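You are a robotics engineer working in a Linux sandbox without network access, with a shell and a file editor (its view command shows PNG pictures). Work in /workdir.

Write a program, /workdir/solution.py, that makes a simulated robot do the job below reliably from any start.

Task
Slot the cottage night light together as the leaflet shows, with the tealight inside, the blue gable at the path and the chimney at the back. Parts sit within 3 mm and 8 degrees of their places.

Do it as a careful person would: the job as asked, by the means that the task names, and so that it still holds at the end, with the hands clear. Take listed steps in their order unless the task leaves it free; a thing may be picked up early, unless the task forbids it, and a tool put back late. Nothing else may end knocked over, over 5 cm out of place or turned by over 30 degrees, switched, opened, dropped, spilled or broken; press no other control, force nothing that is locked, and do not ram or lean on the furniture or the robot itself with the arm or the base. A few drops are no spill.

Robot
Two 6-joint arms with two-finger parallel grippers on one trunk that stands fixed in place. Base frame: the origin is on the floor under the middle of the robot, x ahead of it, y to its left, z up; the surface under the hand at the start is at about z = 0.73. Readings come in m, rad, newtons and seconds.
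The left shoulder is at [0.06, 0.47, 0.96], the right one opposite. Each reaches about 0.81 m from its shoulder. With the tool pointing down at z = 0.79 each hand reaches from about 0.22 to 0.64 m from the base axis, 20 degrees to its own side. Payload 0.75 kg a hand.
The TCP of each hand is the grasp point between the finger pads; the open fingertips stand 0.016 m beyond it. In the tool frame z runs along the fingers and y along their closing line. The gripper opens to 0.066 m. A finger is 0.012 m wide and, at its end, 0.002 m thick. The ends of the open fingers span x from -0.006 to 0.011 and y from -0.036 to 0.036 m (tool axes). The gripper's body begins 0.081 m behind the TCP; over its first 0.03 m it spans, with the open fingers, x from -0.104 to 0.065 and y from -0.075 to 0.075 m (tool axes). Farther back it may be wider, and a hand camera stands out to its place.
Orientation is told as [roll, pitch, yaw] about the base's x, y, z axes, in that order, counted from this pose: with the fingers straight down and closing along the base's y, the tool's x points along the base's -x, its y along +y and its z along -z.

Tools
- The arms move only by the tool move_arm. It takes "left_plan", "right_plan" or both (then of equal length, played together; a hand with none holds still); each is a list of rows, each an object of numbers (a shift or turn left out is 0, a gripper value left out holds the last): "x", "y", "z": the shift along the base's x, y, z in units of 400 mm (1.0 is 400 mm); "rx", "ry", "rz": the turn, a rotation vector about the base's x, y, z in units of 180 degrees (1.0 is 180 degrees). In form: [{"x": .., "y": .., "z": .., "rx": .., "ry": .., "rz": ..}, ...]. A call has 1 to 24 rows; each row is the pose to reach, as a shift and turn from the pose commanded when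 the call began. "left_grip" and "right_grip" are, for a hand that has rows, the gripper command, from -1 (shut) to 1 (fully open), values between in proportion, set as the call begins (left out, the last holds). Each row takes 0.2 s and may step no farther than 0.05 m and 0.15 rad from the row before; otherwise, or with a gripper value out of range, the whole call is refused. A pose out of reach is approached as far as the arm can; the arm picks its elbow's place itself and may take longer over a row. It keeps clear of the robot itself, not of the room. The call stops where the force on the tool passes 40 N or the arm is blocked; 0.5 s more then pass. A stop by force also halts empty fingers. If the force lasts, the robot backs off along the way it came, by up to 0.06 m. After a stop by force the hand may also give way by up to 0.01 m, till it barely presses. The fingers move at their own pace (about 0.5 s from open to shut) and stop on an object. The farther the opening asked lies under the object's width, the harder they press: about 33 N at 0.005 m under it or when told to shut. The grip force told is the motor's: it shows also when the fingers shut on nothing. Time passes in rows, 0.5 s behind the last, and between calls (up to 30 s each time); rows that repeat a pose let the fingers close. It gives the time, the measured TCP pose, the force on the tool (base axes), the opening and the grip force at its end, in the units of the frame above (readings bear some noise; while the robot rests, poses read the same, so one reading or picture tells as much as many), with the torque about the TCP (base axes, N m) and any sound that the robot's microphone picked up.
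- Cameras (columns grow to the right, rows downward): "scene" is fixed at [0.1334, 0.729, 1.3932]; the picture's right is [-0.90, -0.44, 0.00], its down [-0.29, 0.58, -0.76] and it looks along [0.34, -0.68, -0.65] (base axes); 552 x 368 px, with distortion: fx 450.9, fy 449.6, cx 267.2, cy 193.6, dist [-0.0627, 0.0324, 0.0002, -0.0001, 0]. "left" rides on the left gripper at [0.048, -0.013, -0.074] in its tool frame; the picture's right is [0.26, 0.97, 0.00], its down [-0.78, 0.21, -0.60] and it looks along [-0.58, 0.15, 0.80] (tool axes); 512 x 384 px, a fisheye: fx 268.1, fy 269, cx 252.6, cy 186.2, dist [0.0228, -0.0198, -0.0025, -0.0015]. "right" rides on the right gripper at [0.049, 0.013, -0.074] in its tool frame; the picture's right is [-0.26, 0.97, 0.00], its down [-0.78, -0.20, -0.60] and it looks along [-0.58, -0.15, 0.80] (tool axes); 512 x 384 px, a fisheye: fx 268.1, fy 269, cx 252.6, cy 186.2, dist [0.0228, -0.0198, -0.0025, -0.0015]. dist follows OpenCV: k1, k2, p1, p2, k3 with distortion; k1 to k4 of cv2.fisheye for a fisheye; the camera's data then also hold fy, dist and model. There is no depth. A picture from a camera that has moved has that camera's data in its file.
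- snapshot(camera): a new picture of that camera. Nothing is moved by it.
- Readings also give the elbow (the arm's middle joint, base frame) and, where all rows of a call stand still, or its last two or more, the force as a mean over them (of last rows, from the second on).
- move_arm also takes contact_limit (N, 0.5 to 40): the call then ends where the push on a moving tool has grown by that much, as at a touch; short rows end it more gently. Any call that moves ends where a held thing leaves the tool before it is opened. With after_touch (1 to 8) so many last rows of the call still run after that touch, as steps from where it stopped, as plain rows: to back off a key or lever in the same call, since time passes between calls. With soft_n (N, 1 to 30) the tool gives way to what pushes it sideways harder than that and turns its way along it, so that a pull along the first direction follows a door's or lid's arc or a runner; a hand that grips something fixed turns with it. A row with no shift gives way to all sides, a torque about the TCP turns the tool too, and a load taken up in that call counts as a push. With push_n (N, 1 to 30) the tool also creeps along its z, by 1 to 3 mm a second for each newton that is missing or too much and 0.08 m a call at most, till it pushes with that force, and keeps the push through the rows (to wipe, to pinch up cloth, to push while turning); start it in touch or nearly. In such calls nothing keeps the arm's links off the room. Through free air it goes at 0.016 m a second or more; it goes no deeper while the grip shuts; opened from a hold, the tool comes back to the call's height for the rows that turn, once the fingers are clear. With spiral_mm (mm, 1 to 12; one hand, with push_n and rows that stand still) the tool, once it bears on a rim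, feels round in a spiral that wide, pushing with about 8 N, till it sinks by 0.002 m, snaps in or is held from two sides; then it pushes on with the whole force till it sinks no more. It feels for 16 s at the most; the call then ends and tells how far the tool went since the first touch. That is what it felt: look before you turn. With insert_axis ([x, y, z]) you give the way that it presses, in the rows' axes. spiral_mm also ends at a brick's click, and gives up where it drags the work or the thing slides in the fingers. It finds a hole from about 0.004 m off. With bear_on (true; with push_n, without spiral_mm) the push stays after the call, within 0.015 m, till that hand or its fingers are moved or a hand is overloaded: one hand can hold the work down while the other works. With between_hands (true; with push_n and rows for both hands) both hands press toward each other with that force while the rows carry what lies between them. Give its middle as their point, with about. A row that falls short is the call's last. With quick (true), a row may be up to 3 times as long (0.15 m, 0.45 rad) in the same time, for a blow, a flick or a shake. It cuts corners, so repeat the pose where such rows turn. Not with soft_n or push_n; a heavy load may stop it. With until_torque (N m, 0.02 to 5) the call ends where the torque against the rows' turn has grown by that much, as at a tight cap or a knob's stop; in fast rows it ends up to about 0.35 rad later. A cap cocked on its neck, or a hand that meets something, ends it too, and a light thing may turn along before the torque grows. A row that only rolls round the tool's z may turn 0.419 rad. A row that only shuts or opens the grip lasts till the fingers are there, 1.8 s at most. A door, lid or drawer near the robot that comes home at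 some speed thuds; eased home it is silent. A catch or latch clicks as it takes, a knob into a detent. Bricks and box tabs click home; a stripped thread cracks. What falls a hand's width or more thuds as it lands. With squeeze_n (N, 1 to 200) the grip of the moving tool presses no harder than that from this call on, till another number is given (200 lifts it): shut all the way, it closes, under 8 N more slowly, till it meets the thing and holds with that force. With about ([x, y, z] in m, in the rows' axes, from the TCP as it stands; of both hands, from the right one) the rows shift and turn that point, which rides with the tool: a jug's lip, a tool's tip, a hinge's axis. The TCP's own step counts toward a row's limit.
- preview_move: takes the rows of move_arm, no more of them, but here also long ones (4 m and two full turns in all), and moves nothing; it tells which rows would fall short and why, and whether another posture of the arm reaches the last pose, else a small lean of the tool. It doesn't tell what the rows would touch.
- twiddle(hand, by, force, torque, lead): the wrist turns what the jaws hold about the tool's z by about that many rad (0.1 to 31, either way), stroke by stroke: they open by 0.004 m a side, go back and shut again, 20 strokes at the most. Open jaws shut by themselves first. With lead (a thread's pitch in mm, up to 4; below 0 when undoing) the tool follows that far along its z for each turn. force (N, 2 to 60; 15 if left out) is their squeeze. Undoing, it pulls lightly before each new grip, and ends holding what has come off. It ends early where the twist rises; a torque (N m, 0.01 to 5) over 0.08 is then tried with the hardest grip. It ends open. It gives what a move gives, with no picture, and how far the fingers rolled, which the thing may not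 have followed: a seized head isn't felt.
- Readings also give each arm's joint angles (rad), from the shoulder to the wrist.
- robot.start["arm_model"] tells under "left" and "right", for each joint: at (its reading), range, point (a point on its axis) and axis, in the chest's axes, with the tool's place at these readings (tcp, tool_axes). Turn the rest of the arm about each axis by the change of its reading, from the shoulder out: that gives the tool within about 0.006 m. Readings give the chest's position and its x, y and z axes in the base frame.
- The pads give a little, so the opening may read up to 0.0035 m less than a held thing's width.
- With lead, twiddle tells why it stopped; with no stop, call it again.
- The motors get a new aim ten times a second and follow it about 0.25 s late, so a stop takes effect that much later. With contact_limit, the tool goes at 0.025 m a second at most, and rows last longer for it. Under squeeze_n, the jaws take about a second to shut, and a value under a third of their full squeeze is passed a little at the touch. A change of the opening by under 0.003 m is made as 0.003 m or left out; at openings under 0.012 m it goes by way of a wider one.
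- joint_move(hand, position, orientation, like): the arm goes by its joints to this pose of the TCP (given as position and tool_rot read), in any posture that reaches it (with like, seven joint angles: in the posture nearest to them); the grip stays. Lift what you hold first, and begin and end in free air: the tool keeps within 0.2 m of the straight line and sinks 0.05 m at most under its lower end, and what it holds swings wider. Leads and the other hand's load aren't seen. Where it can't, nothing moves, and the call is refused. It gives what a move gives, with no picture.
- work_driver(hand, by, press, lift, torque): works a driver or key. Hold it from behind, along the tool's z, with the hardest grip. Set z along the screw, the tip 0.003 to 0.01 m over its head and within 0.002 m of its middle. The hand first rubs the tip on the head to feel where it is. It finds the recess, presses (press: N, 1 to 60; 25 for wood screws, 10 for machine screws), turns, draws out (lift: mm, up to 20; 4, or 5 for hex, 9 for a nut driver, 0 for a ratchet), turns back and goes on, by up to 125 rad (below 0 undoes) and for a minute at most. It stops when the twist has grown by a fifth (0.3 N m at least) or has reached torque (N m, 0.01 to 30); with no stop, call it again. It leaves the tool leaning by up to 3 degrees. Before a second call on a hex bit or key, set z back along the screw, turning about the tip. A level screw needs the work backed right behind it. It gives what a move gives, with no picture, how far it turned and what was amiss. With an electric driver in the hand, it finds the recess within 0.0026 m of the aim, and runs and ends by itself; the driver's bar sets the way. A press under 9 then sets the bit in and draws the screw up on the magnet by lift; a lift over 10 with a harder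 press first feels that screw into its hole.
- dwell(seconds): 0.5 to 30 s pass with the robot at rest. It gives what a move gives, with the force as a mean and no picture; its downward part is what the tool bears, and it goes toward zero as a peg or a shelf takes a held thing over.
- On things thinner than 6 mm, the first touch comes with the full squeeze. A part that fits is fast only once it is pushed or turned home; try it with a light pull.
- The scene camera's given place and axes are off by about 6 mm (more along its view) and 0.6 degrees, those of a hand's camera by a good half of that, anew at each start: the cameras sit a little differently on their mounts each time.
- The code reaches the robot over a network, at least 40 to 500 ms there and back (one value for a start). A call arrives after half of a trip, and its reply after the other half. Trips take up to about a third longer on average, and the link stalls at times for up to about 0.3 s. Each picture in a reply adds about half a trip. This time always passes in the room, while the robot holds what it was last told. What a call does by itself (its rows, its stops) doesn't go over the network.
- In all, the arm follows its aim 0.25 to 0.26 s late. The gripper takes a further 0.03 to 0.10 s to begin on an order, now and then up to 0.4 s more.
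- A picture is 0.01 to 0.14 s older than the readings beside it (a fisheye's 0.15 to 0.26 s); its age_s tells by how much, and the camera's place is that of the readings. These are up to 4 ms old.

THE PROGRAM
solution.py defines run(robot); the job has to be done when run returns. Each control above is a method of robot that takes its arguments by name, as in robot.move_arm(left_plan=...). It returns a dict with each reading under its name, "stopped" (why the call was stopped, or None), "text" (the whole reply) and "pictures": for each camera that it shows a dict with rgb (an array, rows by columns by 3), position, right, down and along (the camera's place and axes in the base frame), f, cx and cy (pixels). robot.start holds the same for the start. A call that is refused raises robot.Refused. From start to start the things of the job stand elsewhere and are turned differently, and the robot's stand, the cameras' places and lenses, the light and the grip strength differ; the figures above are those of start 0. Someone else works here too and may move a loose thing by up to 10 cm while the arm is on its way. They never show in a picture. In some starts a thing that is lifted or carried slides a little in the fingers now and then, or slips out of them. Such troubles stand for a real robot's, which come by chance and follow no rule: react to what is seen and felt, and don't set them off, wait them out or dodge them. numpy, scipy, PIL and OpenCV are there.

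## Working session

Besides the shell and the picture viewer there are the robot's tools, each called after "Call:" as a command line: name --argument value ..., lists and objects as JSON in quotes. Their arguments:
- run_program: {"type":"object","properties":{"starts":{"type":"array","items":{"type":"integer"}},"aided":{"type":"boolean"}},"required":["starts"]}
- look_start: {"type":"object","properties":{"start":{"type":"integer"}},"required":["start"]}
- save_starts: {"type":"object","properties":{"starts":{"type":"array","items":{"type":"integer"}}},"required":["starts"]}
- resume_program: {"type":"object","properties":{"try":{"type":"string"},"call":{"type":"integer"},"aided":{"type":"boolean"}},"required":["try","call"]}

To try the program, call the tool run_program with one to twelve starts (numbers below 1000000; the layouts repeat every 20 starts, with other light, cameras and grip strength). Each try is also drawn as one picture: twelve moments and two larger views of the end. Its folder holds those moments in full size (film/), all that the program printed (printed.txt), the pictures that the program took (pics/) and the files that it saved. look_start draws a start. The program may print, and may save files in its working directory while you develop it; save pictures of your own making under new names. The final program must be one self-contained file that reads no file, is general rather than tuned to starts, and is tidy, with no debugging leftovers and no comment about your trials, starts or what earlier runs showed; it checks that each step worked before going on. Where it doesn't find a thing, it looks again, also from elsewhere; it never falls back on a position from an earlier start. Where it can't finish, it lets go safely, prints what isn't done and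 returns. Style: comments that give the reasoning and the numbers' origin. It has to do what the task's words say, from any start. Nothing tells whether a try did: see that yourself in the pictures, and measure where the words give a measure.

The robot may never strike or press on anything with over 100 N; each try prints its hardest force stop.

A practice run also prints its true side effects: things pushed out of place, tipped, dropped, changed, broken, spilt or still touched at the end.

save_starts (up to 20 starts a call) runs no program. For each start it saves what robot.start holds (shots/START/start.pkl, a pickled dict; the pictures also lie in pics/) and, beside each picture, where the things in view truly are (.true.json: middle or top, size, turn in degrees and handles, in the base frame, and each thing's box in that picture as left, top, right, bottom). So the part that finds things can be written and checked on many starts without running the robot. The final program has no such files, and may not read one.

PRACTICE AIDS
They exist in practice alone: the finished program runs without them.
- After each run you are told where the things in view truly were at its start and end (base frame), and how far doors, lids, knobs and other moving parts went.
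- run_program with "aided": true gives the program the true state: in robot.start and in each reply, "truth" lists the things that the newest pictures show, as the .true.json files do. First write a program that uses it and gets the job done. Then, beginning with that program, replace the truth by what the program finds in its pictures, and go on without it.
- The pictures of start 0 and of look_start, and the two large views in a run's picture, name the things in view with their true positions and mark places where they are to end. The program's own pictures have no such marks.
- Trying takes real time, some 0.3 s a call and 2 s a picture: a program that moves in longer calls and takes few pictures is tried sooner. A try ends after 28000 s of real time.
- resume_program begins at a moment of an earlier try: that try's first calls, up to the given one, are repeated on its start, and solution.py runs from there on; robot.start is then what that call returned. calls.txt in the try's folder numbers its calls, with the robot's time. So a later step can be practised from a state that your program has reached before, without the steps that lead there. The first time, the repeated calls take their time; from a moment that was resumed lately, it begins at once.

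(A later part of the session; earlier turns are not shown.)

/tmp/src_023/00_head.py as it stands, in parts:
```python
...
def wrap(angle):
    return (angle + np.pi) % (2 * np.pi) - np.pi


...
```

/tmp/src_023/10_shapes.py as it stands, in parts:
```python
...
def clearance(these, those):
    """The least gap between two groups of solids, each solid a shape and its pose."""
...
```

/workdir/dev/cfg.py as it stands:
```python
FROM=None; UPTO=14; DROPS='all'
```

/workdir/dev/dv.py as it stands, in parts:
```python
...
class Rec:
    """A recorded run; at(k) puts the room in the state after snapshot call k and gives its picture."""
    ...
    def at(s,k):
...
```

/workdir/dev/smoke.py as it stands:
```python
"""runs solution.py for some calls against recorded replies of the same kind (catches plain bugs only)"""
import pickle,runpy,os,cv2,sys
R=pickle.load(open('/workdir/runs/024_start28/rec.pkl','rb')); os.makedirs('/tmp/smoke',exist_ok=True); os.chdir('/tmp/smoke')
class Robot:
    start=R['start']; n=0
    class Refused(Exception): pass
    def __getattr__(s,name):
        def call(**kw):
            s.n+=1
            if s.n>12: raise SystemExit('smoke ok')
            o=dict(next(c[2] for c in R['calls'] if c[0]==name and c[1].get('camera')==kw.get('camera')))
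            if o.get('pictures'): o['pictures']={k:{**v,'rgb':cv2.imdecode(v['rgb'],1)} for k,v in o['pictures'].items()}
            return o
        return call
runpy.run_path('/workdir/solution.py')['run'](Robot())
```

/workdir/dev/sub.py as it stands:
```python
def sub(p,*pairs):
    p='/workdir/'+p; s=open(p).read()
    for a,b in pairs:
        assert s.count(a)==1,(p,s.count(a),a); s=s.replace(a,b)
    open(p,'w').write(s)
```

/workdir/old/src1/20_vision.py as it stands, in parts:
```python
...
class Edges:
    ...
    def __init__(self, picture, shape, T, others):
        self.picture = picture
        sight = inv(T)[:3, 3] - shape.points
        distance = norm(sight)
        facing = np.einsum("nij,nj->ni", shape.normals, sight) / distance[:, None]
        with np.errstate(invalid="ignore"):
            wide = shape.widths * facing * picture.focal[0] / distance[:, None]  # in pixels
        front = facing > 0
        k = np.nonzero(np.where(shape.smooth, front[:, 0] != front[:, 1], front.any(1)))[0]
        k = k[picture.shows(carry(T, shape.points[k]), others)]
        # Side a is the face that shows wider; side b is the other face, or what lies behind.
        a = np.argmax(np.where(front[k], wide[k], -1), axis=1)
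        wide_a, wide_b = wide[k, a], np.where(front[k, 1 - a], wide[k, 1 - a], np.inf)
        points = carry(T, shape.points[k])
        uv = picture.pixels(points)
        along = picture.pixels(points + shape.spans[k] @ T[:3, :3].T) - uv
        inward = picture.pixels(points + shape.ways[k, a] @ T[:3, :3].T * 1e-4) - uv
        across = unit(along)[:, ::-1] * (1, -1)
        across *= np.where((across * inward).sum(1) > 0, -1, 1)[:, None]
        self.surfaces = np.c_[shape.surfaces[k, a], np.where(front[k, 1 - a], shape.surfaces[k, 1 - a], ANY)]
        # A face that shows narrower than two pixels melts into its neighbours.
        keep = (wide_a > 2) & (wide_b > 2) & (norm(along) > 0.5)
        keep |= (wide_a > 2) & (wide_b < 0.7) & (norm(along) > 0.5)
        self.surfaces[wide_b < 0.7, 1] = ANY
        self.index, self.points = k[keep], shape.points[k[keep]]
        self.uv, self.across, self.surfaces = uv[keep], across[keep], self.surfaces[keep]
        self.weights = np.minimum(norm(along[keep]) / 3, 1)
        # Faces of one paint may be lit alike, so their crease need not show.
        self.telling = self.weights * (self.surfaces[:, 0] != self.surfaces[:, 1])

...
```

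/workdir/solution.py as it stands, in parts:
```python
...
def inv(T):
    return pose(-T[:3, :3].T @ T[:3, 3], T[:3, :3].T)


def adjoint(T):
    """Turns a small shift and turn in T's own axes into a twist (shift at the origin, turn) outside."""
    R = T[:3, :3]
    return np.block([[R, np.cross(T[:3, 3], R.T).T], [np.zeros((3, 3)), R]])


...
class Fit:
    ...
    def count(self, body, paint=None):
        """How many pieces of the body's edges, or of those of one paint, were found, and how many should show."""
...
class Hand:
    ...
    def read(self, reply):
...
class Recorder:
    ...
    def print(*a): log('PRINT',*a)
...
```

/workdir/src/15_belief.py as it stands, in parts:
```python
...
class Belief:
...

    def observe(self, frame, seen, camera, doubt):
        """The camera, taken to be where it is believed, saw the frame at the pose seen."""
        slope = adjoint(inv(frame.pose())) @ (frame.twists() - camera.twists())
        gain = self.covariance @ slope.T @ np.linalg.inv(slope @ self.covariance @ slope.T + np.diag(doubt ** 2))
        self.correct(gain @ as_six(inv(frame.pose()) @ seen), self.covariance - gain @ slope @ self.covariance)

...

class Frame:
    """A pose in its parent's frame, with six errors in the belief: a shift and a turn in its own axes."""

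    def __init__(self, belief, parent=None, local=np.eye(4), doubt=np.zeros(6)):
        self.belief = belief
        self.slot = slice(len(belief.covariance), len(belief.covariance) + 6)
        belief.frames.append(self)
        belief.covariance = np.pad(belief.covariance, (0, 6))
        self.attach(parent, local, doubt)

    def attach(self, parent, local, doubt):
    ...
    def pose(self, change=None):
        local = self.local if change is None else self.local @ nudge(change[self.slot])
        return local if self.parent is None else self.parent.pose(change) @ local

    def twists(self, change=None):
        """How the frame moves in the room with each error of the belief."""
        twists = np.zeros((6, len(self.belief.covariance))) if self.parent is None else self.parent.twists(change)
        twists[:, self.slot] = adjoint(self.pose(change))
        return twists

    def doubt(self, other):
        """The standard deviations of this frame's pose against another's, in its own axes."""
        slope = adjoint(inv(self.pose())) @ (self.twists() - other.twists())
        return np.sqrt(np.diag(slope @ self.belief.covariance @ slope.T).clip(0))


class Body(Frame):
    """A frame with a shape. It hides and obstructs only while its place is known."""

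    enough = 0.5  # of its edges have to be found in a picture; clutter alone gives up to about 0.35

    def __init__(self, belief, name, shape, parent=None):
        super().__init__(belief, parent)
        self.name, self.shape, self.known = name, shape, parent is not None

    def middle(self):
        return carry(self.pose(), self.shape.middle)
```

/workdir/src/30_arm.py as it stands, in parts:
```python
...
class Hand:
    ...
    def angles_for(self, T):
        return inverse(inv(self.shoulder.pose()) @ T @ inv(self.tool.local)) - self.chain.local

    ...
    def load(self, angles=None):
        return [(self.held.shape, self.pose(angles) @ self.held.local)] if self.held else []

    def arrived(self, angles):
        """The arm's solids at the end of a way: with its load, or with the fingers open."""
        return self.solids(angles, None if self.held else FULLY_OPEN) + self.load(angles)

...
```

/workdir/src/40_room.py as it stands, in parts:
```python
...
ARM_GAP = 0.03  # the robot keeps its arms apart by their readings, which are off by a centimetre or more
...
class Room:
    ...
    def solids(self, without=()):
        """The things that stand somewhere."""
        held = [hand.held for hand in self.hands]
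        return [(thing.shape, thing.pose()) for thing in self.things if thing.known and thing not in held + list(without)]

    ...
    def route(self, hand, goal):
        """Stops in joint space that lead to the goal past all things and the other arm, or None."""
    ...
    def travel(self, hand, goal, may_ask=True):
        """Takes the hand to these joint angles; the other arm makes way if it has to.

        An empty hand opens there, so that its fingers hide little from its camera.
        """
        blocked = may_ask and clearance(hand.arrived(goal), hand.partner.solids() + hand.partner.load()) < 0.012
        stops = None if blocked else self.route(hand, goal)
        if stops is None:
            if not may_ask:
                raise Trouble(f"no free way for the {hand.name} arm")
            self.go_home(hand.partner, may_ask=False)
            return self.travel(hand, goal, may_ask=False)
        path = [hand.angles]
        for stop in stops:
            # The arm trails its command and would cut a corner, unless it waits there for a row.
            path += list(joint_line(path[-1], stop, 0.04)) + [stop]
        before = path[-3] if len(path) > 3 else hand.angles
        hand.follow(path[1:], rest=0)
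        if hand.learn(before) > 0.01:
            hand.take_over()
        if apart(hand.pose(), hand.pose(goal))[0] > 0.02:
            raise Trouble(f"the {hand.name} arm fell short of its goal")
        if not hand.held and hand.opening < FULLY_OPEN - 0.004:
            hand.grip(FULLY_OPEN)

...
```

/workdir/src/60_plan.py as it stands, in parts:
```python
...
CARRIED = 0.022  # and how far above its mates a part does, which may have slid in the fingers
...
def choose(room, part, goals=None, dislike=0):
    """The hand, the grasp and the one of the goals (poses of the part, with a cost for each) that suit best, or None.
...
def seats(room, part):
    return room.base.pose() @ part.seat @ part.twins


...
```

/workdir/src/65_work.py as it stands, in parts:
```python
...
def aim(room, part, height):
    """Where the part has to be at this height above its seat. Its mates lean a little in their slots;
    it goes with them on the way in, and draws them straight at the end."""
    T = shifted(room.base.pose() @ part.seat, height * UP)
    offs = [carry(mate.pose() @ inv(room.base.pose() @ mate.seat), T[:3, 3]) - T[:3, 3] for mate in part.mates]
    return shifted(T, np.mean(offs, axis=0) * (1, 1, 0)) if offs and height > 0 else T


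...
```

```bash
cd /workdir; cat build.py; cat dev/hooks.py; cat dev/dv.py | head -60
```

```text
"""build.py            -> final solution.py
build.py dev [x.py]  -> with hooks (and an experiment that defines run)"""
import sys,glob
s=''.join(open(f).read() for f in sorted(glob.glob('/workdir/src/*.py')))
if len(sys.argv)>1:
    s+=open('/workdir/dev/hooks.py').read()
    for f in sys.argv[2:]: s+='\n'+open(f).read()
    s+='\n_run=run\ndef run(robot): dev_run(_run,robot)\n'
open('/workdir/solution.py','w').write(s); compile(s,'solution.py','exec')


# ===== development hooks (never part of the final file) =====
import pickle, time, traceback
np.set_printoptions(linewidth=200,suppress=True,precision=2)
LOGF=open('log.txt','w'); CALLS=[]; MOVES=[]; TRUTH={}; COUNT=[0]; DRAW=[True]
def log(*a): LOGF.write(' '.join(['[%d]'%len(CALLS),*map(str,a)])+'\n'); LOGF.flush()
class Recorder:
    def __init__(s,robot):
        s.r=robot; s.start=robot.start; s.Refused=robot.Refused; s.note(robot.start)
    def note(s,o):
        if o.get('truth'): tr=o['truth']; tr=tr['things'] if isinstance(tr,dict) else tr; TRUTH['now']=tr; TRUTH.setdefault('all',[]).extend(tr)
    def __getattr__(s,name):
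        def call(**kw):
            try: o=getattr(s.r,name)(**kw)
            except s.Refused as e: CALLS.append((name,kw,str(e))); log('REFUSED',name,e); raise
            s.note(o); c=dict(o)
            if c.get('pictures'): c['pictures']={k:{**v,'rgb':cv2.imencode('.png',v['rgb'])[1]} for k,v in c['pictures'].items()}
            CALLS.append((name,kw,c))
            if o.get('stopped') and name!='snapshot': log('STOPPED',o['stopped'])
            for line in o['text'].split('\n'):
                if 'sound' in line or 'heard' in line: log('SOUND',line)
            return o
        return call
def draw(fit,i=0,s=1.5):
    pc=fit.pictures[i]; im=cv2.resize(pc.rgb.clip(0,255).astype(np.uint8),None,fx=s,fy=s,interpolation=cv2.INTER_CUBIC); first=0
    for b,e in fit.found:
        if e.picture is pc:
            for uv,h in zip(e.uv,fit.hits[first:first+len(e.uv)]):
                cv2.circle(im,tuple(np.round(((uv+.5)*s-.5)*16).astype(int)),11,(0,255,255) if h else (255,0,255),-1,cv2.LINE_AA,4)
        first+=len(e.uv)
    return np.ascontiguousarray(im[::-1,::-1])
def show(fit,tag):
    COUNT[0]+=1
    log('fit%03d'%COUNT[0],tag,' '.join('%s %.2f(%d)'%(b.name[:6],fit.support(b),fit.count(b)[1]) for b in fit.wanted if b.name!='finger'),'chi %.1f'%(fit.x@fit.x))
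    if DRAW[0]: cv2.imwrite('f%03d.jpg'%COUNT[0],np.hstack([draw(fit,i) for i in range(len(fit.pictures))])[...,::-1],[1,88])
_accept=Fit.accept
def accept(s): show(s,'ok'); _accept(s)
Fit.accept=accept
_send=Hand.send
def send(s,commands,**o):
    a=s.angles; c0=s.command; r=_send(s,commands,**o); MOVES.append((s.name,len(CALLS),a,c0,np.array(commands),s.angles,s.opening,o,None)); return r
Hand.send=send
def mm(T): return np.r_[T[:3,3]*1e3,rot_vector(T[:3,:3])/DEG]
def traced(f,fmt=lambda *a,**k:''):
    def g(*a,**k):
        t=time.process_time(); log('>',f.__name__,fmt(*a,**k))
        try: r=f(*a,**k)
        except Trouble as e: log('<',f.__name__,'TROUBLE',e); raise
        log('<',f.__name__,r if isinstance(r,(bool,float,np.bool_)) else '','%.1fs'%(time.process_time()-t)); return r
    return g
examine=traced(examine,lambda room,th,spot,d:'%s %s'%(th.name,spot*1e3))
search=traced(search,lambda room,th,near,**k:[t.name for t in th])
_hints=hints
def hints(room,pc,th,downs):
    S=_hints(room,pc,th,downs); log('  hints',th.name,' '.join('%.2f(%d,%d)'%(w,*p[:2]*1e3) for w,p in S)); return S
NAMES={'base':'cottage base','left rack':'wall board','right rack':'roof board','tealight':'battery tealight','blue gable':'door gable','side wall':'side wall panel','roof':'cottage roof','snowman':'snowman figure','fence':'picket fence'}
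def versus(th,key='now'):
    c=[t for t in TRUTH.get(key,[]) if t['name']==NAMES.get(th.name,th.name)]
    if not c or not th.known: return '%s known=%s'%(th.name,th.known)
    t=min(c,key=lambda t:norm(th.middle()-t['centre']))
    return '%s off %s yaw %.1f tilt %.1f/%s'%(th.name,((th.middle()-t['centre'])*1e3).round(1),wrap(yaw_of(th.pose())-t['yaw']*DEG)/DEG,tilt_of(th.pose())/DEG,t.get('tilt'))
def dev_run(body,robot):
    r=Recorder(robot); t=time.time()
    try: body(r)
    except Exception: log(traceback.format_exc()); print(traceback.format_exc()[-600:])
    finally: log('cpu',time.process_time(),'wall',time.time()-t); pickle.dump(dict(start=r.start,calls=CALLS,moves=MOVES,states=STATES),open('rec.pkl','wb'))
STATES={}; ROOM=[None]
_room_init=Room.__init__
def room_init(s,robot): _room_init(s,robot); ROOM[0]=s
Room.__init__=room_init
def dump_state():
    room=ROOM[0]; F=room.belief.frames; ix=lambda f:None if f is None else F.index(f)
    STATES[len(CALLS)]=dict(cov=room.belief.covariance.astype(np.float32),frames=[(ix(f.parent),f.local,getattr(f,'known',None),getattr(f,'seated',None)) for f in F],
        hands=[(h.angles,h.opening,list(h.casts),ix(h.held),h.command,None) for h in room.hands],room=(room.ahead,room.aside,room.margin),slots=[ix(p) for p in room.parts if p.racked],seats=[p.seat for p in room.parts],
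        grasps=[h.grasp and vars(h.grasp) for h in room.hands],flags=(room.surveyed,room.inspected))
_snapshot=Hand.snapshot
def snapshot(s): p=_snapshot(s); dump_state(); return p
Hand.snapshot=snapshot

def resume(robot,run,k):
    """The room as it was after snapshot call k of that run."""
    R=pickle.load(open('/workdir/runs/%s/rec.pkl'%run,'rb')); robot.start=R['start']; room=Room(robot); S=R['states'][k]; F=room.belief.frames
    room.belief.covariance=np.pad(S['cov'].astype(float),(0,6*len(F)-len(S['cov'])))
    for f,(p,l,kn,se) in zip(F,S['frames']):
        f.parent=None if p is None else F[p]; f.local=l
        if kn is not None: f.known=kn
        if se is not None: f.seated=se
    for h,(a,o,c,held,cmd,b) in zip(room.hands,S['hands']): h.chain.angles=a; h.opening=o; h.casts=list(c); h.held=None if held is None else F[held]; h.command=cmd
    room.ahead,room.aside,room.margin=S['room']
    for p in room.parts: p.racked=F.index(p) in S['slots']
    room.surveyed,room.inspected=S.get('flags',(True,True))
    for h,g in zip(room.hands,S.get('grasps',[])): h.grasp=g and Grasp(**g)
    for p,T in zip(room.parts,S.get('seats',[])):
        if p.seated or any(h.held is p for h in room.hands): p.seat=T
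    CALLS.extend([('old',{},{})]*k); return room
def mark(room,tag):
    room.left.snapshot(); log('MARK',tag)
for _n,_f in dict(come_down=lambda room,h,th,g:'%s %s lean %.0f%s'%(h.name,th.name,np.arccos(-(th.pose()@g.tool)[2,2])/DEG,' makeshift w%.0f'%(g.width*1e3) if g.makeshift else ''),drag_base=lambda room,w:len(w)).items():
    globals()[_n]=traced(globals()[_n],_f)
_settle=Hand.settle
def settle(s,T,tip,within=.5,force=4):
    n=len(CALLS); m=lambda:np.r_[(carry(T,tip)-carry(s.pose(),tip))*1e3,rot_vector(T[:3,:3]@s.pose()[:3,:3].T)/DEG]
    a=m(); _settle(s,T,tip,within,force); log('  settle' if not s.held or s.pressing()<force else '  pressed',len(CALLS)-n,'calls',a[:3].round(1),'->',m().round(1),'p%.1f'%s.pressing())
Hand.settle=settle
def offs(p):
    if p is None: return ''
    room=ROOM[0]; z=(inv(room.base.pose())@p.pose())[2,3]-p.seat[2,3]; T=inv(shifted(aim(room,p,z),-z*UP))@p.pose(); return 'off %s %s'%(((carry(T,foot(p))-foot(p))*1e3).round(1),(rot_vector(T[:3,:3])/DEG).round(1))
_look=look
def look(room,hands,wanted):
    r=_look(room,hands,wanted); p=wanted[0]
    if any(h.held is p for h in hands) or p.parent is room.base: log('  look',offs(p),'sd',(p.doubt(room.base)*[1e3,1e3,1e3,57,57,57]).round(1))
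    return r
slot_in=traced(slot_in,lambda room,h:'%s %s'%(h.name,h.held.name))
_grip=Hand.grip
def grip(s,o,**k):
    a=s.pose(); _grip(s,o,**k)
    if o<.06: log('  grip %.1f -> %.1f'%(o*1e3,s.opening*1e3),'moved',mm(inv(a)@s.pose())[:3].round(1))
Hand.grip=grip

_next=next_step
def next_step(room,part):
    if room.surveyed and not any(h.held for h in room.hands): mark(room,'step '+(part.name if part else 'end'))
    try: _next(room,part)
    except Trouble as e: log('FAILED',part and part.name,e); raise
    except Hopeless: raise
    except Exception: log('FAILED CRASH',traceback.format_exc()); raise
    if part and part.seated:
        log('SEATED',versus(part),'|',versus(room.base),'misfit %.2f'%misfit(room,part))
        if room.parts.index(part)+1>=UPTO and UPTO<14: raise Hopeless('UPTO')
for _n in ('park','set_down','find_again','hand_over','put_away','still_there','passing','leave'): globals()[_n]=traced(globals()[_n],lambda room,*a:' '.join(x.name for x in a if hasattr(x,'name')))
_inspect=inspect
def inspect(room):
    log('> inspect'); _inspect(room); log('INSPECTED',' '.join('%s%.1f'%(p.name[:3],3*misfit(room,p)) for p in room.parts if p.seated))
_slot_in=slot_in
def slot_in(room,hand):
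    FIRST[0]=(hand,hand.held,hand.held.local); _slot_in(room,hand)
FIRST=[None]; _look2=look
def look(room,hands,wanted):
    r=_look2(room,hands,wanted)
    if FIRST[0]:
        h,p,L=FIRST[0]; FIRST[0]=None; P=carry(inv(L),PINCH); log('  SLIDE',p.name,((carry(p.local,P)-PINCH)*1e3).round(1),(rot_vector(p.local[:3,:3]@L[:3,:3].T)/DEG).round(1))
    return r
import sys,glob,pickle,os,json,time; sys.path.insert(0,'/workdir/dev')
exec(compile('\n'.join(open(f).read() for f in sorted(glob.glob('/workdir/src/*.py'))),'src','exec'))
from geo import sv,camT,toolT
np.set_printoptions(linewidth=200,suppress=True,precision=2)
def draw(fit,i=0,s=1.5):
    pc=fit.pictures[i]; im=cv2.resize(pc.rgb.clip(0,255).astype(np.uint8),None,fx=s,fy=s,interpolation=cv2.INTER_CUBIC); first=0
    for b,e in fit.found:
        if e.picture is pc:
            for uv,h in zip(e.uv,fit.hits[first:first+len(e.uv)]):
                cv2.circle(im,tuple(np.round(((uv+.5)*s-.5)*16).astype(int)),11,(0,255,255) if h else (255,0,255),-1,cv2.LINE_AA,4)
        first+=len(e.uv)
    return np.ascontiguousarray(im[::-1,::-1])
def tile(ims,cols,name='/workdir/v/a.png'):
    ims=list(ims)
    while len(ims)%cols: ims.append(ims[0]*0)
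    sv(name,np.vstack([np.hstack(ims[i:i+cols]) for i in range(0,len(ims),cols)]))
class Still:
    def __init__(s,n): s.start=pickle.load(open(f'/workdir/shots/{n}/start.pkl','rb')); s.truth=json.load(open(glob.glob(f'/workdir/shots/{n}/pics/*scene*.true.json')[0]))['things']
    def true(s,name): return [t for t in s.truth if t['name']==name]
def mm(T): return np.r_[T[:3,3]*1e3,rot_vector(T[:3,:3])/DEG]
class Rec:
    """A recorded run; at(k) puts the room in the state after snapshot call k and gives its picture."""
    def __init__(s,run):
        s.dir=sorted(glob.glob('/workdir/runs/%s*'%run))[0]; s.R=pickle.load(open(s.dir+'/rec.pkl','rb')); s.start=s.R['start']; s.room=Room(s); s.calls=s.R['calls']
    def thing(s,name,i=0): return [t for t in s.room.things if t.name==name][i]
    def at(s,k):
        S=s.R['states'][k]; room=s.room; F=room.belief.frames; room.belief.covariance=np.pad(S['cov'].astype(float),(0,6*len(F)-len(S['cov'])))
        for f,(p,l,kn,se) in zip(F,S['frames']):
            f.parent=None if p is None else F[p]; f.local=l
            if kn is not None: f.known=kn
            if se is not None: f.seated=se
        for h,(a,o,c,held,cmd,b) in zip(room.hands,S['hands']): h.chain.angles=a; h.opening=o; h.casts=list(c); h.held=None if held is None else F[held]; h.command=cmd
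        room.ahead,room.aside,room.margin=S['room']
        for p in room.parts: p.racked=F.index(p) in S['slots']
        for h,g in zip(room.hands,S.get('grasps',[])): h.grasp=g and Grasp(**g)
        for p,T in zip(room.parts,S.get('seats',[])): p.seat=T
        return s.picture(k)
    def picture(s,k):
        n,kw,o=s.calls[k-1]; h=s.room.hands[kw['camera']=='right']; s.hand=h
        return h.develop(cv2.imdecode(o['pictures'][h.name]['rgb'],1))
    def truth(s,k,name):
        tr=s.calls[k-1][2].get('truth') or []; tr=tr['things'] if isinstance(tr,dict) else tr
        return [t for t in tr if t['name']==name]
TN={'base':'cottage base','left rack':'wall board','right rack':'roof board','tealight':'battery tealight','blue gable':'door gable','side wall':'side wall panel','roof':'cottage roof','snowman':'snowman figure','fence':'picket fence'}
def layout(n):
    """A room with everything at its true place (racks from their panels)."""
    s=Still(n); room=Room(s); tr=[t for f in glob.glob(f'/workdir/shots/{n}/pics/*.true.json') for t in json.load(open(f))['things']]
    get=lambda name:[t for t in tr if t['name']==name]
    def put(th,T): th.attach(room.table,inv(room.table.pose())@T,np.zeros(6)); th.known=True
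    t=get('cottage base')[0]; put(room.base,flat(*t['centre'][:2],.746,t['yaw']*DEG))
    t=get('door gable')[0]; put(room.racks[0],flat(*t['centre'][:2],.742,t['yaw']*DEG)@at(60,-96))
    t=min(get('pointed tree half'),key=lambda t:t['centre'][0]); put(room.racks[1],flat(*t['centre'][:2],.742,t['yaw']*DEG)@at(-75,-30))
    for p in room.parts:
        if p.racked: p.attach(*p.home,np.zeros(6)); p.known=True
        elif get(TN.get(p.name,p.name)):
            t=get(TN.get(p.name,p.name))[0]; T=flat(0,0,0,t['yaw']*DEG)
            if t.get('tilt',0)>60: T=flat(0,0,0,(t['yaw']+{2:-94,8:0}[n%20]*0-90)*DEG)@resting(p,p.downs[1])
            T=shifted(T,np.array(t['centre'])-carry(T,p.shape.middle)); put(p,T if t.get('tilt',0)==0 else laid_down(room,p,T))
        else: print('missing',n,p.name)
    for th in room.things:
```

```bash
cd /workdir/dev; export OMP_NUM_THREADS=1 OPENBLAS_NUM_THREADS=1; python - <<'E'
import re
p='/workdir/src/15_belief.py'; s=open(p).read()
a=s.index("\n    def observe("); b=s.index("\n\nclass Frame")
s=s[:a]+s[b:]
a=s.index("\n    def doubt("); b=s.index("\n\nclass Body")
s=s[:a]+s[b:]
open(p,'w').write(s)
p='/workdir/dev/hooks.py'; s=open(p).read()
s=s.replace("_look=look\n","""def _doubt(s,other):
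    slope=adjoint(inv(s.pose()))@(s.twists()-other.twists()); return np.sqrt(np.diag(slope@s.belief.covariance@slope.T).clip(0))
Frame.doubt=_doubt
_look=look
""",1)
open(p,'w').write(s)
E
cat > lint.py <<'E'
"""unused top-level names, methods, imports, locals; undefined globals; names rebound after a closure captured them; long lines"""
import ast,builtins,collections,symtable
s=open('/workdir/solution.py').read(); t=ast.parse(s)
loads=collections.Counter(n.id for n in ast.walk(t) if isinstance(n,ast.Name) and isinstance(n.ctx,ast.Load)); attrs=collections.Counter(n.attr for n in ast.walk(t) if isinstance(n,ast.Attribute) and isinstance(n.ctx,ast.Load))
top=collections.Counter()
for n in t.body:
    if isinstance(n,(ast.FunctionDef,ast.ClassDef)): top[n.name]+=1
    elif isinstance(n,(ast.Import,ast.ImportFrom)): top.update((a.asname or a.name) for a in n.names)
    else: top.update(x.id for x in ast.walk(n) if isinstance(x,ast.Name) and isinstance(x.ctx,ast.Store) and isinstance(n,ast.Assign) and any(x in ast.walk(g) for g in n.targets))
    if isinstance(n,ast.ClassDef):
        for m in n.body:
            if isinstance(m,ast.FunctionDef) and not attrs[m.name] and m.name[:2]!='__': print('unused method',n.name,m.name)
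print('unused',[k for k in top if not loads[k] and k!='run'],'twice',[k for k,v in top.items() if v>1])
print('attrs stored, never read',{n.attr for n in ast.walk(t) if isinstance(n,ast.Attribute) and isinstance(n.ctx,ast.Store) and not attrs[n.attr]})
def walk(tb):
    for y in tb.get_symbols():
        if y.is_global() and y.is_referenced() and y.get_name() not in top and not hasattr(builtins,y.get_name()): print('undefined',tb.get_name(),y.get_name())
    for c in tb.get_children(): walk(c)
walk(symtable.symtable(s,'s','exec'))
for f in [n for n in ast.walk(t) if isinstance(n,ast.FunctionDef)]:
    names=[n for n in ast.walk(f) if isinstance(n,ast.Name)]; ld={n.id for n in names if isinstance(n.ctx,ast.Load)}
    un={n.id for n in names if isinstance(n.ctx,ast.Store)}|{a.arg for a in f.args.args}
    if un-ld-{'_','self'}: print('unused local',f.name,un-ld-{'_','self'})
    sh=un&set(top)
    if sh: print('shadows',f.name,sh)
    for g in [n for n in ast.walk(f) if isinstance(n,ast.FunctionDef) and n is not f]:
        inner=[n for n in ast.walk(g) if isinstance(n,ast.Name)]; own={n.id for n in inner if isinstance(n.ctx,ast.Store)}|{a.arg for a in g.args.args}
        others=[x for h in ast.walk(f) if isinstance(h,(ast.FunctionDef,ast.ListComp,ast.GeneratorExp)) and h is not f for x in ast.walk(h)]
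        late={n.id for n in names if isinstance(n.ctx,ast.Store) and n.lineno>g.end_lineno and n not in others}&({n.id for n in inner}-own)
        if late: print('rebound after closure',f.name,g.name,late)
print('longest line',max(map(len,s.split('\n'))),'lines',s.count('\n'))
E
cd ..; python build.py; python dev/lint.py; sed -n 1,25p src/15_belief.py
```

```text
unused ['wrap'] twice []
attrs stored, never read {'index'}
undefined top way
undefined top angle
shadows base_shape {'at'}
shadows gable_shape {'outline'}
shadows round_part {'foot'}
shadows make_kit {'holds'}
shadows top_view {'solid'}
shadows agreement {'solid'}
shadows confirm {'look'}
shadows both_fit {'solid'}
shadows meeting {'solid'}
shadows post_watcher {'solid'}
shadows prism {'outline'}
shadows lathe {'at'}
shadows hides {'hidden', 'leave'}
shadows settle {'worth'}
shadows viewpoint {'aim'}
shadows sweep {'solid'}
shadows bring {'level'}
longest line 143 lines 2463


# ---------------------------------------------------------------------------------------------
# Belief: one Kalman filter holds the errors of both arms, of their cameras and of all things
# ---------------------------------------------------------------------------------------------

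class Belief:
    def __init__(self):
        self.frames = []
        self.covariance = np.zeros((0, 0))

    def root(self):
        """A matrix that turns independent unit errors into errors of all the frames."""
        values, vectors = np.linalg.eigh(self.covariance)
        return vectors[:, values > 1e-11] * np.sqrt(values[values > 1e-11])

    def correct(self, change, covariance):
        for frame in self.frames:
            frame.absorb(change[frame.slot])
        self.covariance = covariance


class Frame:
    """A pose in its parent's frame, with six errors in the belief: a shift and a turn in its own axes."""
```

```bash
cd /workdir; cat src/00_head.py; grep -n "\bindex\b\|\bwrap\b" src/*.py | cut -c1-160; grep -nE "\b(at|outline|foot|holds|solid|look|hidden|leave|worth|aim|level)\b *(=[^=]|,|\)| in )" src/*.py | grep -vE "def (at|outline|foot|holds|solid|look|hidden|leave|worth|aim|level)\(" | cut -c1-190
```

```text
"""Slots the cottage night light together."""

from itertools import chain, islice, product

import cv2
import numpy as np
from scipy.spatial import ConvexHull
from scipy.spatial.transform import Rotation

MM = 0.001
DEG = np.pi / 180
UP = np.array([0.0, 0.0, 1.0])


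# ---------------------------------------------------------------------------------------------
# Poses: 4 x 4 matrices
# ---------------------------------------------------------------------------------------------

def pose(place=(0, 0, 0), turn=None):
    T = np.eye(4)
    T[:3, 3] = place
    if turn is not None:
        T[:3, :3] = turn
    return T


def rot(vector):
    return cv2.Rodrigues(np.asarray(vector, float))[0]


def rot_vector(R):
    return Rotation.from_matrix(R).as_rotvec()


def nudge(six):
    """The pose of a shift (first three numbers) and a rotation vector (last three)."""
    return pose(six[:3], rot(six[3:6]))


def as_six(T):
    return np.r_[T[:3, 3], rot_vector(T[:3, :3])]


def flat(x=0.0, y=0.0, z=0.0, yaw=0.0):
    return pose((x, y, z), rot((0, 0, yaw)))


def inv(T):
    return pose(-T[:3, :3].T @ T[:3, 3], T[:3, :3].T)


def adjoint(T):
    """Turns a small shift and turn in T's own axes into a twist (shift at the origin, turn) outside."""
    R = T[:3, :3]
    return np.block([[R, np.cross(T[:3, 3], R.T).T], [np.zeros((3, 3)), R]])


def between(A, B, share):
    """The pose that lies this share of the way from A to B."""
    turn = rot(rot_vector(B[:3, :3] @ A[:3, :3].T) * share)
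    return pose(A[:3, 3] + share * (B[:3, 3] - A[:3, 3]), turn @ A[:3, :3])


def apart(A, B):
    """Distance and angle between two poses."""
    return norm(A[:3, 3] - B[:3, 3]), norm(rot_vector(A[:3, :3].T @ B[:3, :3]))


def carry(T, points):
    """The points under the pose T, or under each of several poses."""
    shift = T[:3, 3] if T.ndim == 2 else T[..., None, :3, 3]
    return np.asarray(points, float) @ np.swapaxes(T[..., :3, :3], -1, -2) + shift


def shifted(T, by):
    """T moved along the axes of the frame that it is given in."""
    return pose(by) @ T


def yaw_of(T):
    return np.arctan2(T[1, 0], T[0, 0])


def tilt_of(T):
    return np.arccos(np.clip(T[2, 2], -1, 1))


def wrap(angle):
    return (angle + np.pi) % (2 * np.pi) - np.pi


def unit(v):
    v = np.asarray(v, float)
    return v / (np.linalg.norm(v, axis=-1, keepdims=True) + 1e-12)


def norm(v):
    return np.linalg.norm(v, axis=-1)


def swing(a, b):
    """The least rotation that turns the direction a into b."""
    axis = np.cross(unit(a), unit(b))
    return rot(unit(axis) * np.arctan2(norm(axis), unit(a) @ unit(b)))


def spread(x, y, z, about_x, about_y, about_z):
    """Six standard deviations, given in millimetres and degrees."""
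    return np.array([x * MM, y * MM, z * MM, about_x * DEG, about_y * DEG, about_z * DEG])

src/00_head.py:88:def wrap(angle):
src/20_vision.py:106:        self.index, self.uv, self.across, self.surfaces = k[keep], uv[keep], across[keep], surfaces[keep]
src/60_plan.py:93:    for index in np.argsort(costs, axis=None):
src/60_plan.py:94:        h, g, k = np.unravel_index(index, costs.shape)
src/10_shapes.py:47:    def prism(self, outline, y0, y1, cap, rim, breadth=15.0, pieces=()):
src/10_shapes.py:48:        """A counter-clockwise outline in x and z, drawn out from y0 to y1. A hollow one may give its convex pieces."""
src/10_shapes.py:74:    def lathe(self, profile, at=(0, 0, 0), sides=32):
src/10_shapes.py:160:        hidden = np.zeros(len(points), bool)
src/10_shapes.py:165:            enter, leave = np.minimum(a, b).max(1).clip(0), np.minimum(np.maximum(a, b).min(1), length)
src/10_shapes.py:166:            k = np.nonzero((leave > enter) & ~hidden)[0]
src/12_parts.py:23:    holes = [oblong(*at, half, SLOT) for slots, half in ((GABLE_SLOTS, 20.3), (TREE_SLOTS, 12.3), (FENCE_SLOTS, 18.3))
src/12_parts.py:24:             for at in slots]
src/12_parts.py:52:    outline = tab(20) + [(46, 0), (46, 50.3), (39.5, 55.6), (38.35, 54), (38.35, 26), (33.65, 26), (33.65, 58),
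src/12_parts.py:55:        return panel(outline, BLUE, [(0, 58.2, 5.2)])
src/12_parts.py:56:    return panel(outline, PLY, [(-15, 28, 6.3), (15, 28, 6.3)])
src/12_parts.py:78:PEG = (0, 32.5, 16.5)  # its foot, in the roof's frame: y along the ridge, from the peak of the underside
src/30_arm.py:309:                worth = np.where(used, np.abs(step) / (0.0005 + 0.1 * np.abs(slack)), np.inf)
src/30_arm.py:312:                used[np.argmin(worth)] = False
src/35_kit.py:4:# The things of the job: how they look, how they may lie, how they are held and where they go
src/35_kit.py:71:def round_part(belief, name, shape, paints, downs, seat, waist, foot, entry, mates=()):
src/35_kit.py:84:    holds = grasps_at((0, 60.5, -4), Y, 39.2, LEANS, play=12)
src/35_kit.py:86:    base = Thing(belief, "base", base_shape(), [WOOD], grasps=holds)
src/40_room.py:146:        aim = unit(np.c_[random.uniform(-0.5, -0.1, count), random.uniform(-0.2, 0.2, count), np.ones(count)])
src/40_room.py:148:        poses[:, :3, :3] = axes_along(sight, random.normal(size=(count, 3))) @ np.swapaxes(axes_along(aim, X), 1, 2)
src/50_find.py:4:# Finding things: colours tell where to look, edges tell whether it is the thing and how it lies
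src/50_find.py:18:    screens = room.solids([room.base] + room.racks) + [solid for hand in room.hands for solid in hand.solids() + hand.load()]
src/50_find.py:170:    screens = room.solids([thing]) + [solid for hand in room.hands for solid in hand.solids()] + [(thing.shape, T)]
src/50_find.py:181:    for look in range(5):
src/60_plan.py:135:        return [solid for far in (0, length / 2, length) for solid in hand.gripper(shifted(grasp.tool, far * way), grasp.opening)]
src/60_plan.py:150:        arms = [[solid for far in (0, length) for solid in hand.solids(hand.angles_for(T @ shifted(its.tool, far * way)), its.opening)]
src/65_work.py:191:    others = [solid for T in tools for solid in hand.solids(hand.angles_for(T))]
src/65_work.py:213:    def bring(level, aside=(0, 0), force=4):
src/65_work.py:214:        goal = aim(room, part, level) @ at(*aside)
src/65_work.py:218:        """A look, after allowing for what a touch may have shifted."""
```

```bash
cd /workdir/dev; export OMP_NUM_THREADS=1 OPENBLAS_NUM_THREADS=1; grep -n "\.index\b[^(]" *.py | head -3; python - <<'E'
from sub import sub
sub('src/00_head.py',('''def wrap(angle):
    return (angle + np.pi) % (2 * np.pi) - np.pi


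''',''))
sub('src/20_vision.py',("self.index, self.uv, self.across, self.surfaces = k[keep], uv[keep]","self.uv, self.across, self.surfaces = uv[keep]"))
for f in('hooks.py','dv.py'):
    s=open(f).read(); s=s.replace("np.set_printoptions(","wrap=lambda a:(a+np.pi)%(2*np.pi)-np.pi\nnp.set_printoptions(",1); open(f,'w').write(s)
E
sed -n 60,112p ../src/20_vision.py; cat > t2.py <<'E'
from dv import *
r=Rec('032_start66'); k=max(x for x in r.R['states'] if x<=159); r.at(k); room=r.room; hand=room.right; part=room.parts[0]
print(k,hand.held and hand.held.name)
hand.held=part; g=choose(room,part,seats(room,part)) if False else None
ks=sorted(x for x in r.R['states'] if x>159)[0]; r.at(ks); print(ks,hand.held and hand.held.name)
goal=hand.angles_for(aim(room,part,part.entry+CARRIED)@inv(part.local))
for i in range(3):
    t=time.time(); st=room.route(hand,goal); print(st and len(st),time.time()-t)
print(clearance(hand.arrived(goal),room.left.solids()),room.left.pose()[:3,3],hand.pose()[:3,3])
E
python t2.py
```

```text
m5.py:47:            for a in range(len(p)): J[:,a]=((pcs[i].pixels(carry(T,e.points+D[j][a][e.index]*1e-3))-e.uv)*e.across).sum(1)/1e-3
s3.py:5:k=np.nonzero(th.shape.smooth[e.index])[0]
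        scale = angle * (1 + angle ** 2 * np.polyval(self.bend[::-1], angle ** 2)) / across
        return points[..., :2] * scale[..., None] * self.focal + self.centre

    def shows(self, points, screens=(), border=4):
        """Which points lie in the picture and behind no screen, all in the camera's frame."""
        uv = self.pixels(points)
        seen = (uv > border).all(1) & (uv < self.size - 1 - border).all(1)
        seen &= norm((uv - self.centre) / self.focal) < 0.98  # farther out the lens goes black
        seen[seen] = ~hidden(points[seen], np.zeros(3), screens)
        return seen


class Picture:
    """A picture with its colour cast taken out, and the frame of the camera that took it."""

    def __init__(self, rgb, cast, lens, camera):
        self.rgb = (rgb * np.exp([-cast[0], 0, -cast[1]])).astype(np.float32)
        self.lens, self.camera = lens, camera


class Edges:
    """The visible pieces of one shape's edges, and the steps in the picture that may be theirs."""

    def __init__(self, picture, shape, T, screens):
        self.picture = picture
        lens = picture.lens
        sight = inv(T)[:3, 3] - shape.points
        distance = norm(sight)
        facing = np.einsum("nij,nj->ni", shape.normals, sight) / distance[:, None]
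        with np.errstate(invalid="ignore"):
            wide = shape.widths * facing * lens.focal[0] / distance[:, None]  # in pixels
        front = facing > 0
        k = np.nonzero(np.where(shape.smooth, front[:, 0] != front[:, 1], front.any(1)))[0]
        k = k[lens.shows(carry(T, shape.points[k]), screens)]
        # Side a is the face that shows wider; side b is the other face, or what lies behind.
        a = np.argmax(np.where(front[k], wide[k], -1), axis=1)
        wide_a, wide_b = wide[k, a], np.where(front[k, 1 - a], wide[k, 1 - a], np.inf)
        surfaces = np.c_[shape.surfaces[k, a], np.where(front[k, 1 - a] & (wide_b > 0.7), shape.surfaces[k, 1 - a], ANY)]
        points = carry(T, shape.points[k])
        uv = lens.pixels(points)
        along = lens.pixels(points + shape.spans[k] @ T[:3, :3].T) - uv
        inward = lens.pixels(points + shape.ways[k, a] @ T[:3, :3].T * 1e-4) - uv
        across = unit(along)[:, ::-1] * (1, -1)
        across *= np.where((across * inward).sum(1) > 0, -1, 1)[:, None]
        # A face that shows narrower than two pixels melts into its neighbours.
        keep = (wide_a > 2) & ((wide_b > 2) | (wide_b <= 0.7)) & (norm(along) > 0.5)
        self.uv, self.across, self.surfaces = uv[keep], across[keep], surfaces[keep]
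        self.weights = np.minimum(norm(along[keep]) / 3, 1)
        # Faces of one paint may be lit alike, so their crease need not show.
        self.telling = self.weights * (self.surfaces[:, 0] != self.surfaces[:, 1])
        points = points[keep]
        pull = np.stack([((lens.pixels(points + step) - self.uv) * self.across).sum(1)
                         for step in np.eye(3) * 1e-5], axis=1) / 1e-5
151 None
162 tealight
4 0.4349062442779541
5 0.8496718406677246
5 0.7841305732727051
0.017823076534863907 [0.39 0.08 0.84] [ 0.37 -0.34  0.8 ]
```

```bash
cd /workdir/dev; export OMP_NUM_THREADS=1 OPENBLAS_NUM_THREADS=1; python - <<'E'
from sub import sub
sub('src/40_room.py',("hand.partner.solids() + hand.partner.load()) < 0.012","hand.partner.solids() + hand.partner.load()) < ARM_GAP"))
E
cd ..; sed -i "s/DROPS='all'/DROPS={}/" dev/cfg.py; cat dev/cfg.py; python build.py; python dev/lint.py | grep -v shadows; python dev/smoke.py 2>&1 | tail -3; grep -n "may_ask" src/*.py | cut -c1-150
```

```text
FROM=None; UPTO=14; DROPS={}
unused [] twice []
attrs stored, never read set()
undefined top way
undefined top angle
longest line 143 lines 2459
the right arm fell short of its goal
the right arm fell short of its goal
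smoke ok
src/40_room.py:101:    def travel(self, hand, goal, may_ask=True):
src/40_room.py:106:        blocked = may_ask and clearance(hand.arrived(goal), hand.partner.solids() + hand.partner.load()) < ARM_GAP
src/40_room.py:109:            if not may_ask:
src/40_room.py:111:            self.go_home(hand.partner, may_ask=False)
src/40_room.py:112:            return self.travel(hand, goal, may_ask=False)
src/40_room.py:129:            self.go_home(hand.partner, may_ask=False)
src/40_room.py:131:    def go_home(self, hand, may_ask=True):
src/40_room.py:132:        self.travel(hand, hand.angles_for(tool_pose(0.33, 0.36 * hand.side, 0.98)), may_ask)
src/65_work.py:37:    room.travel(hand, hover, may_ask=not offered)
src/65_work.py:137:    room.go_home(giver, may_ask=False)
src/65_work.py:198:            room.travel(hand.partner, angles, may_ask=False)
```

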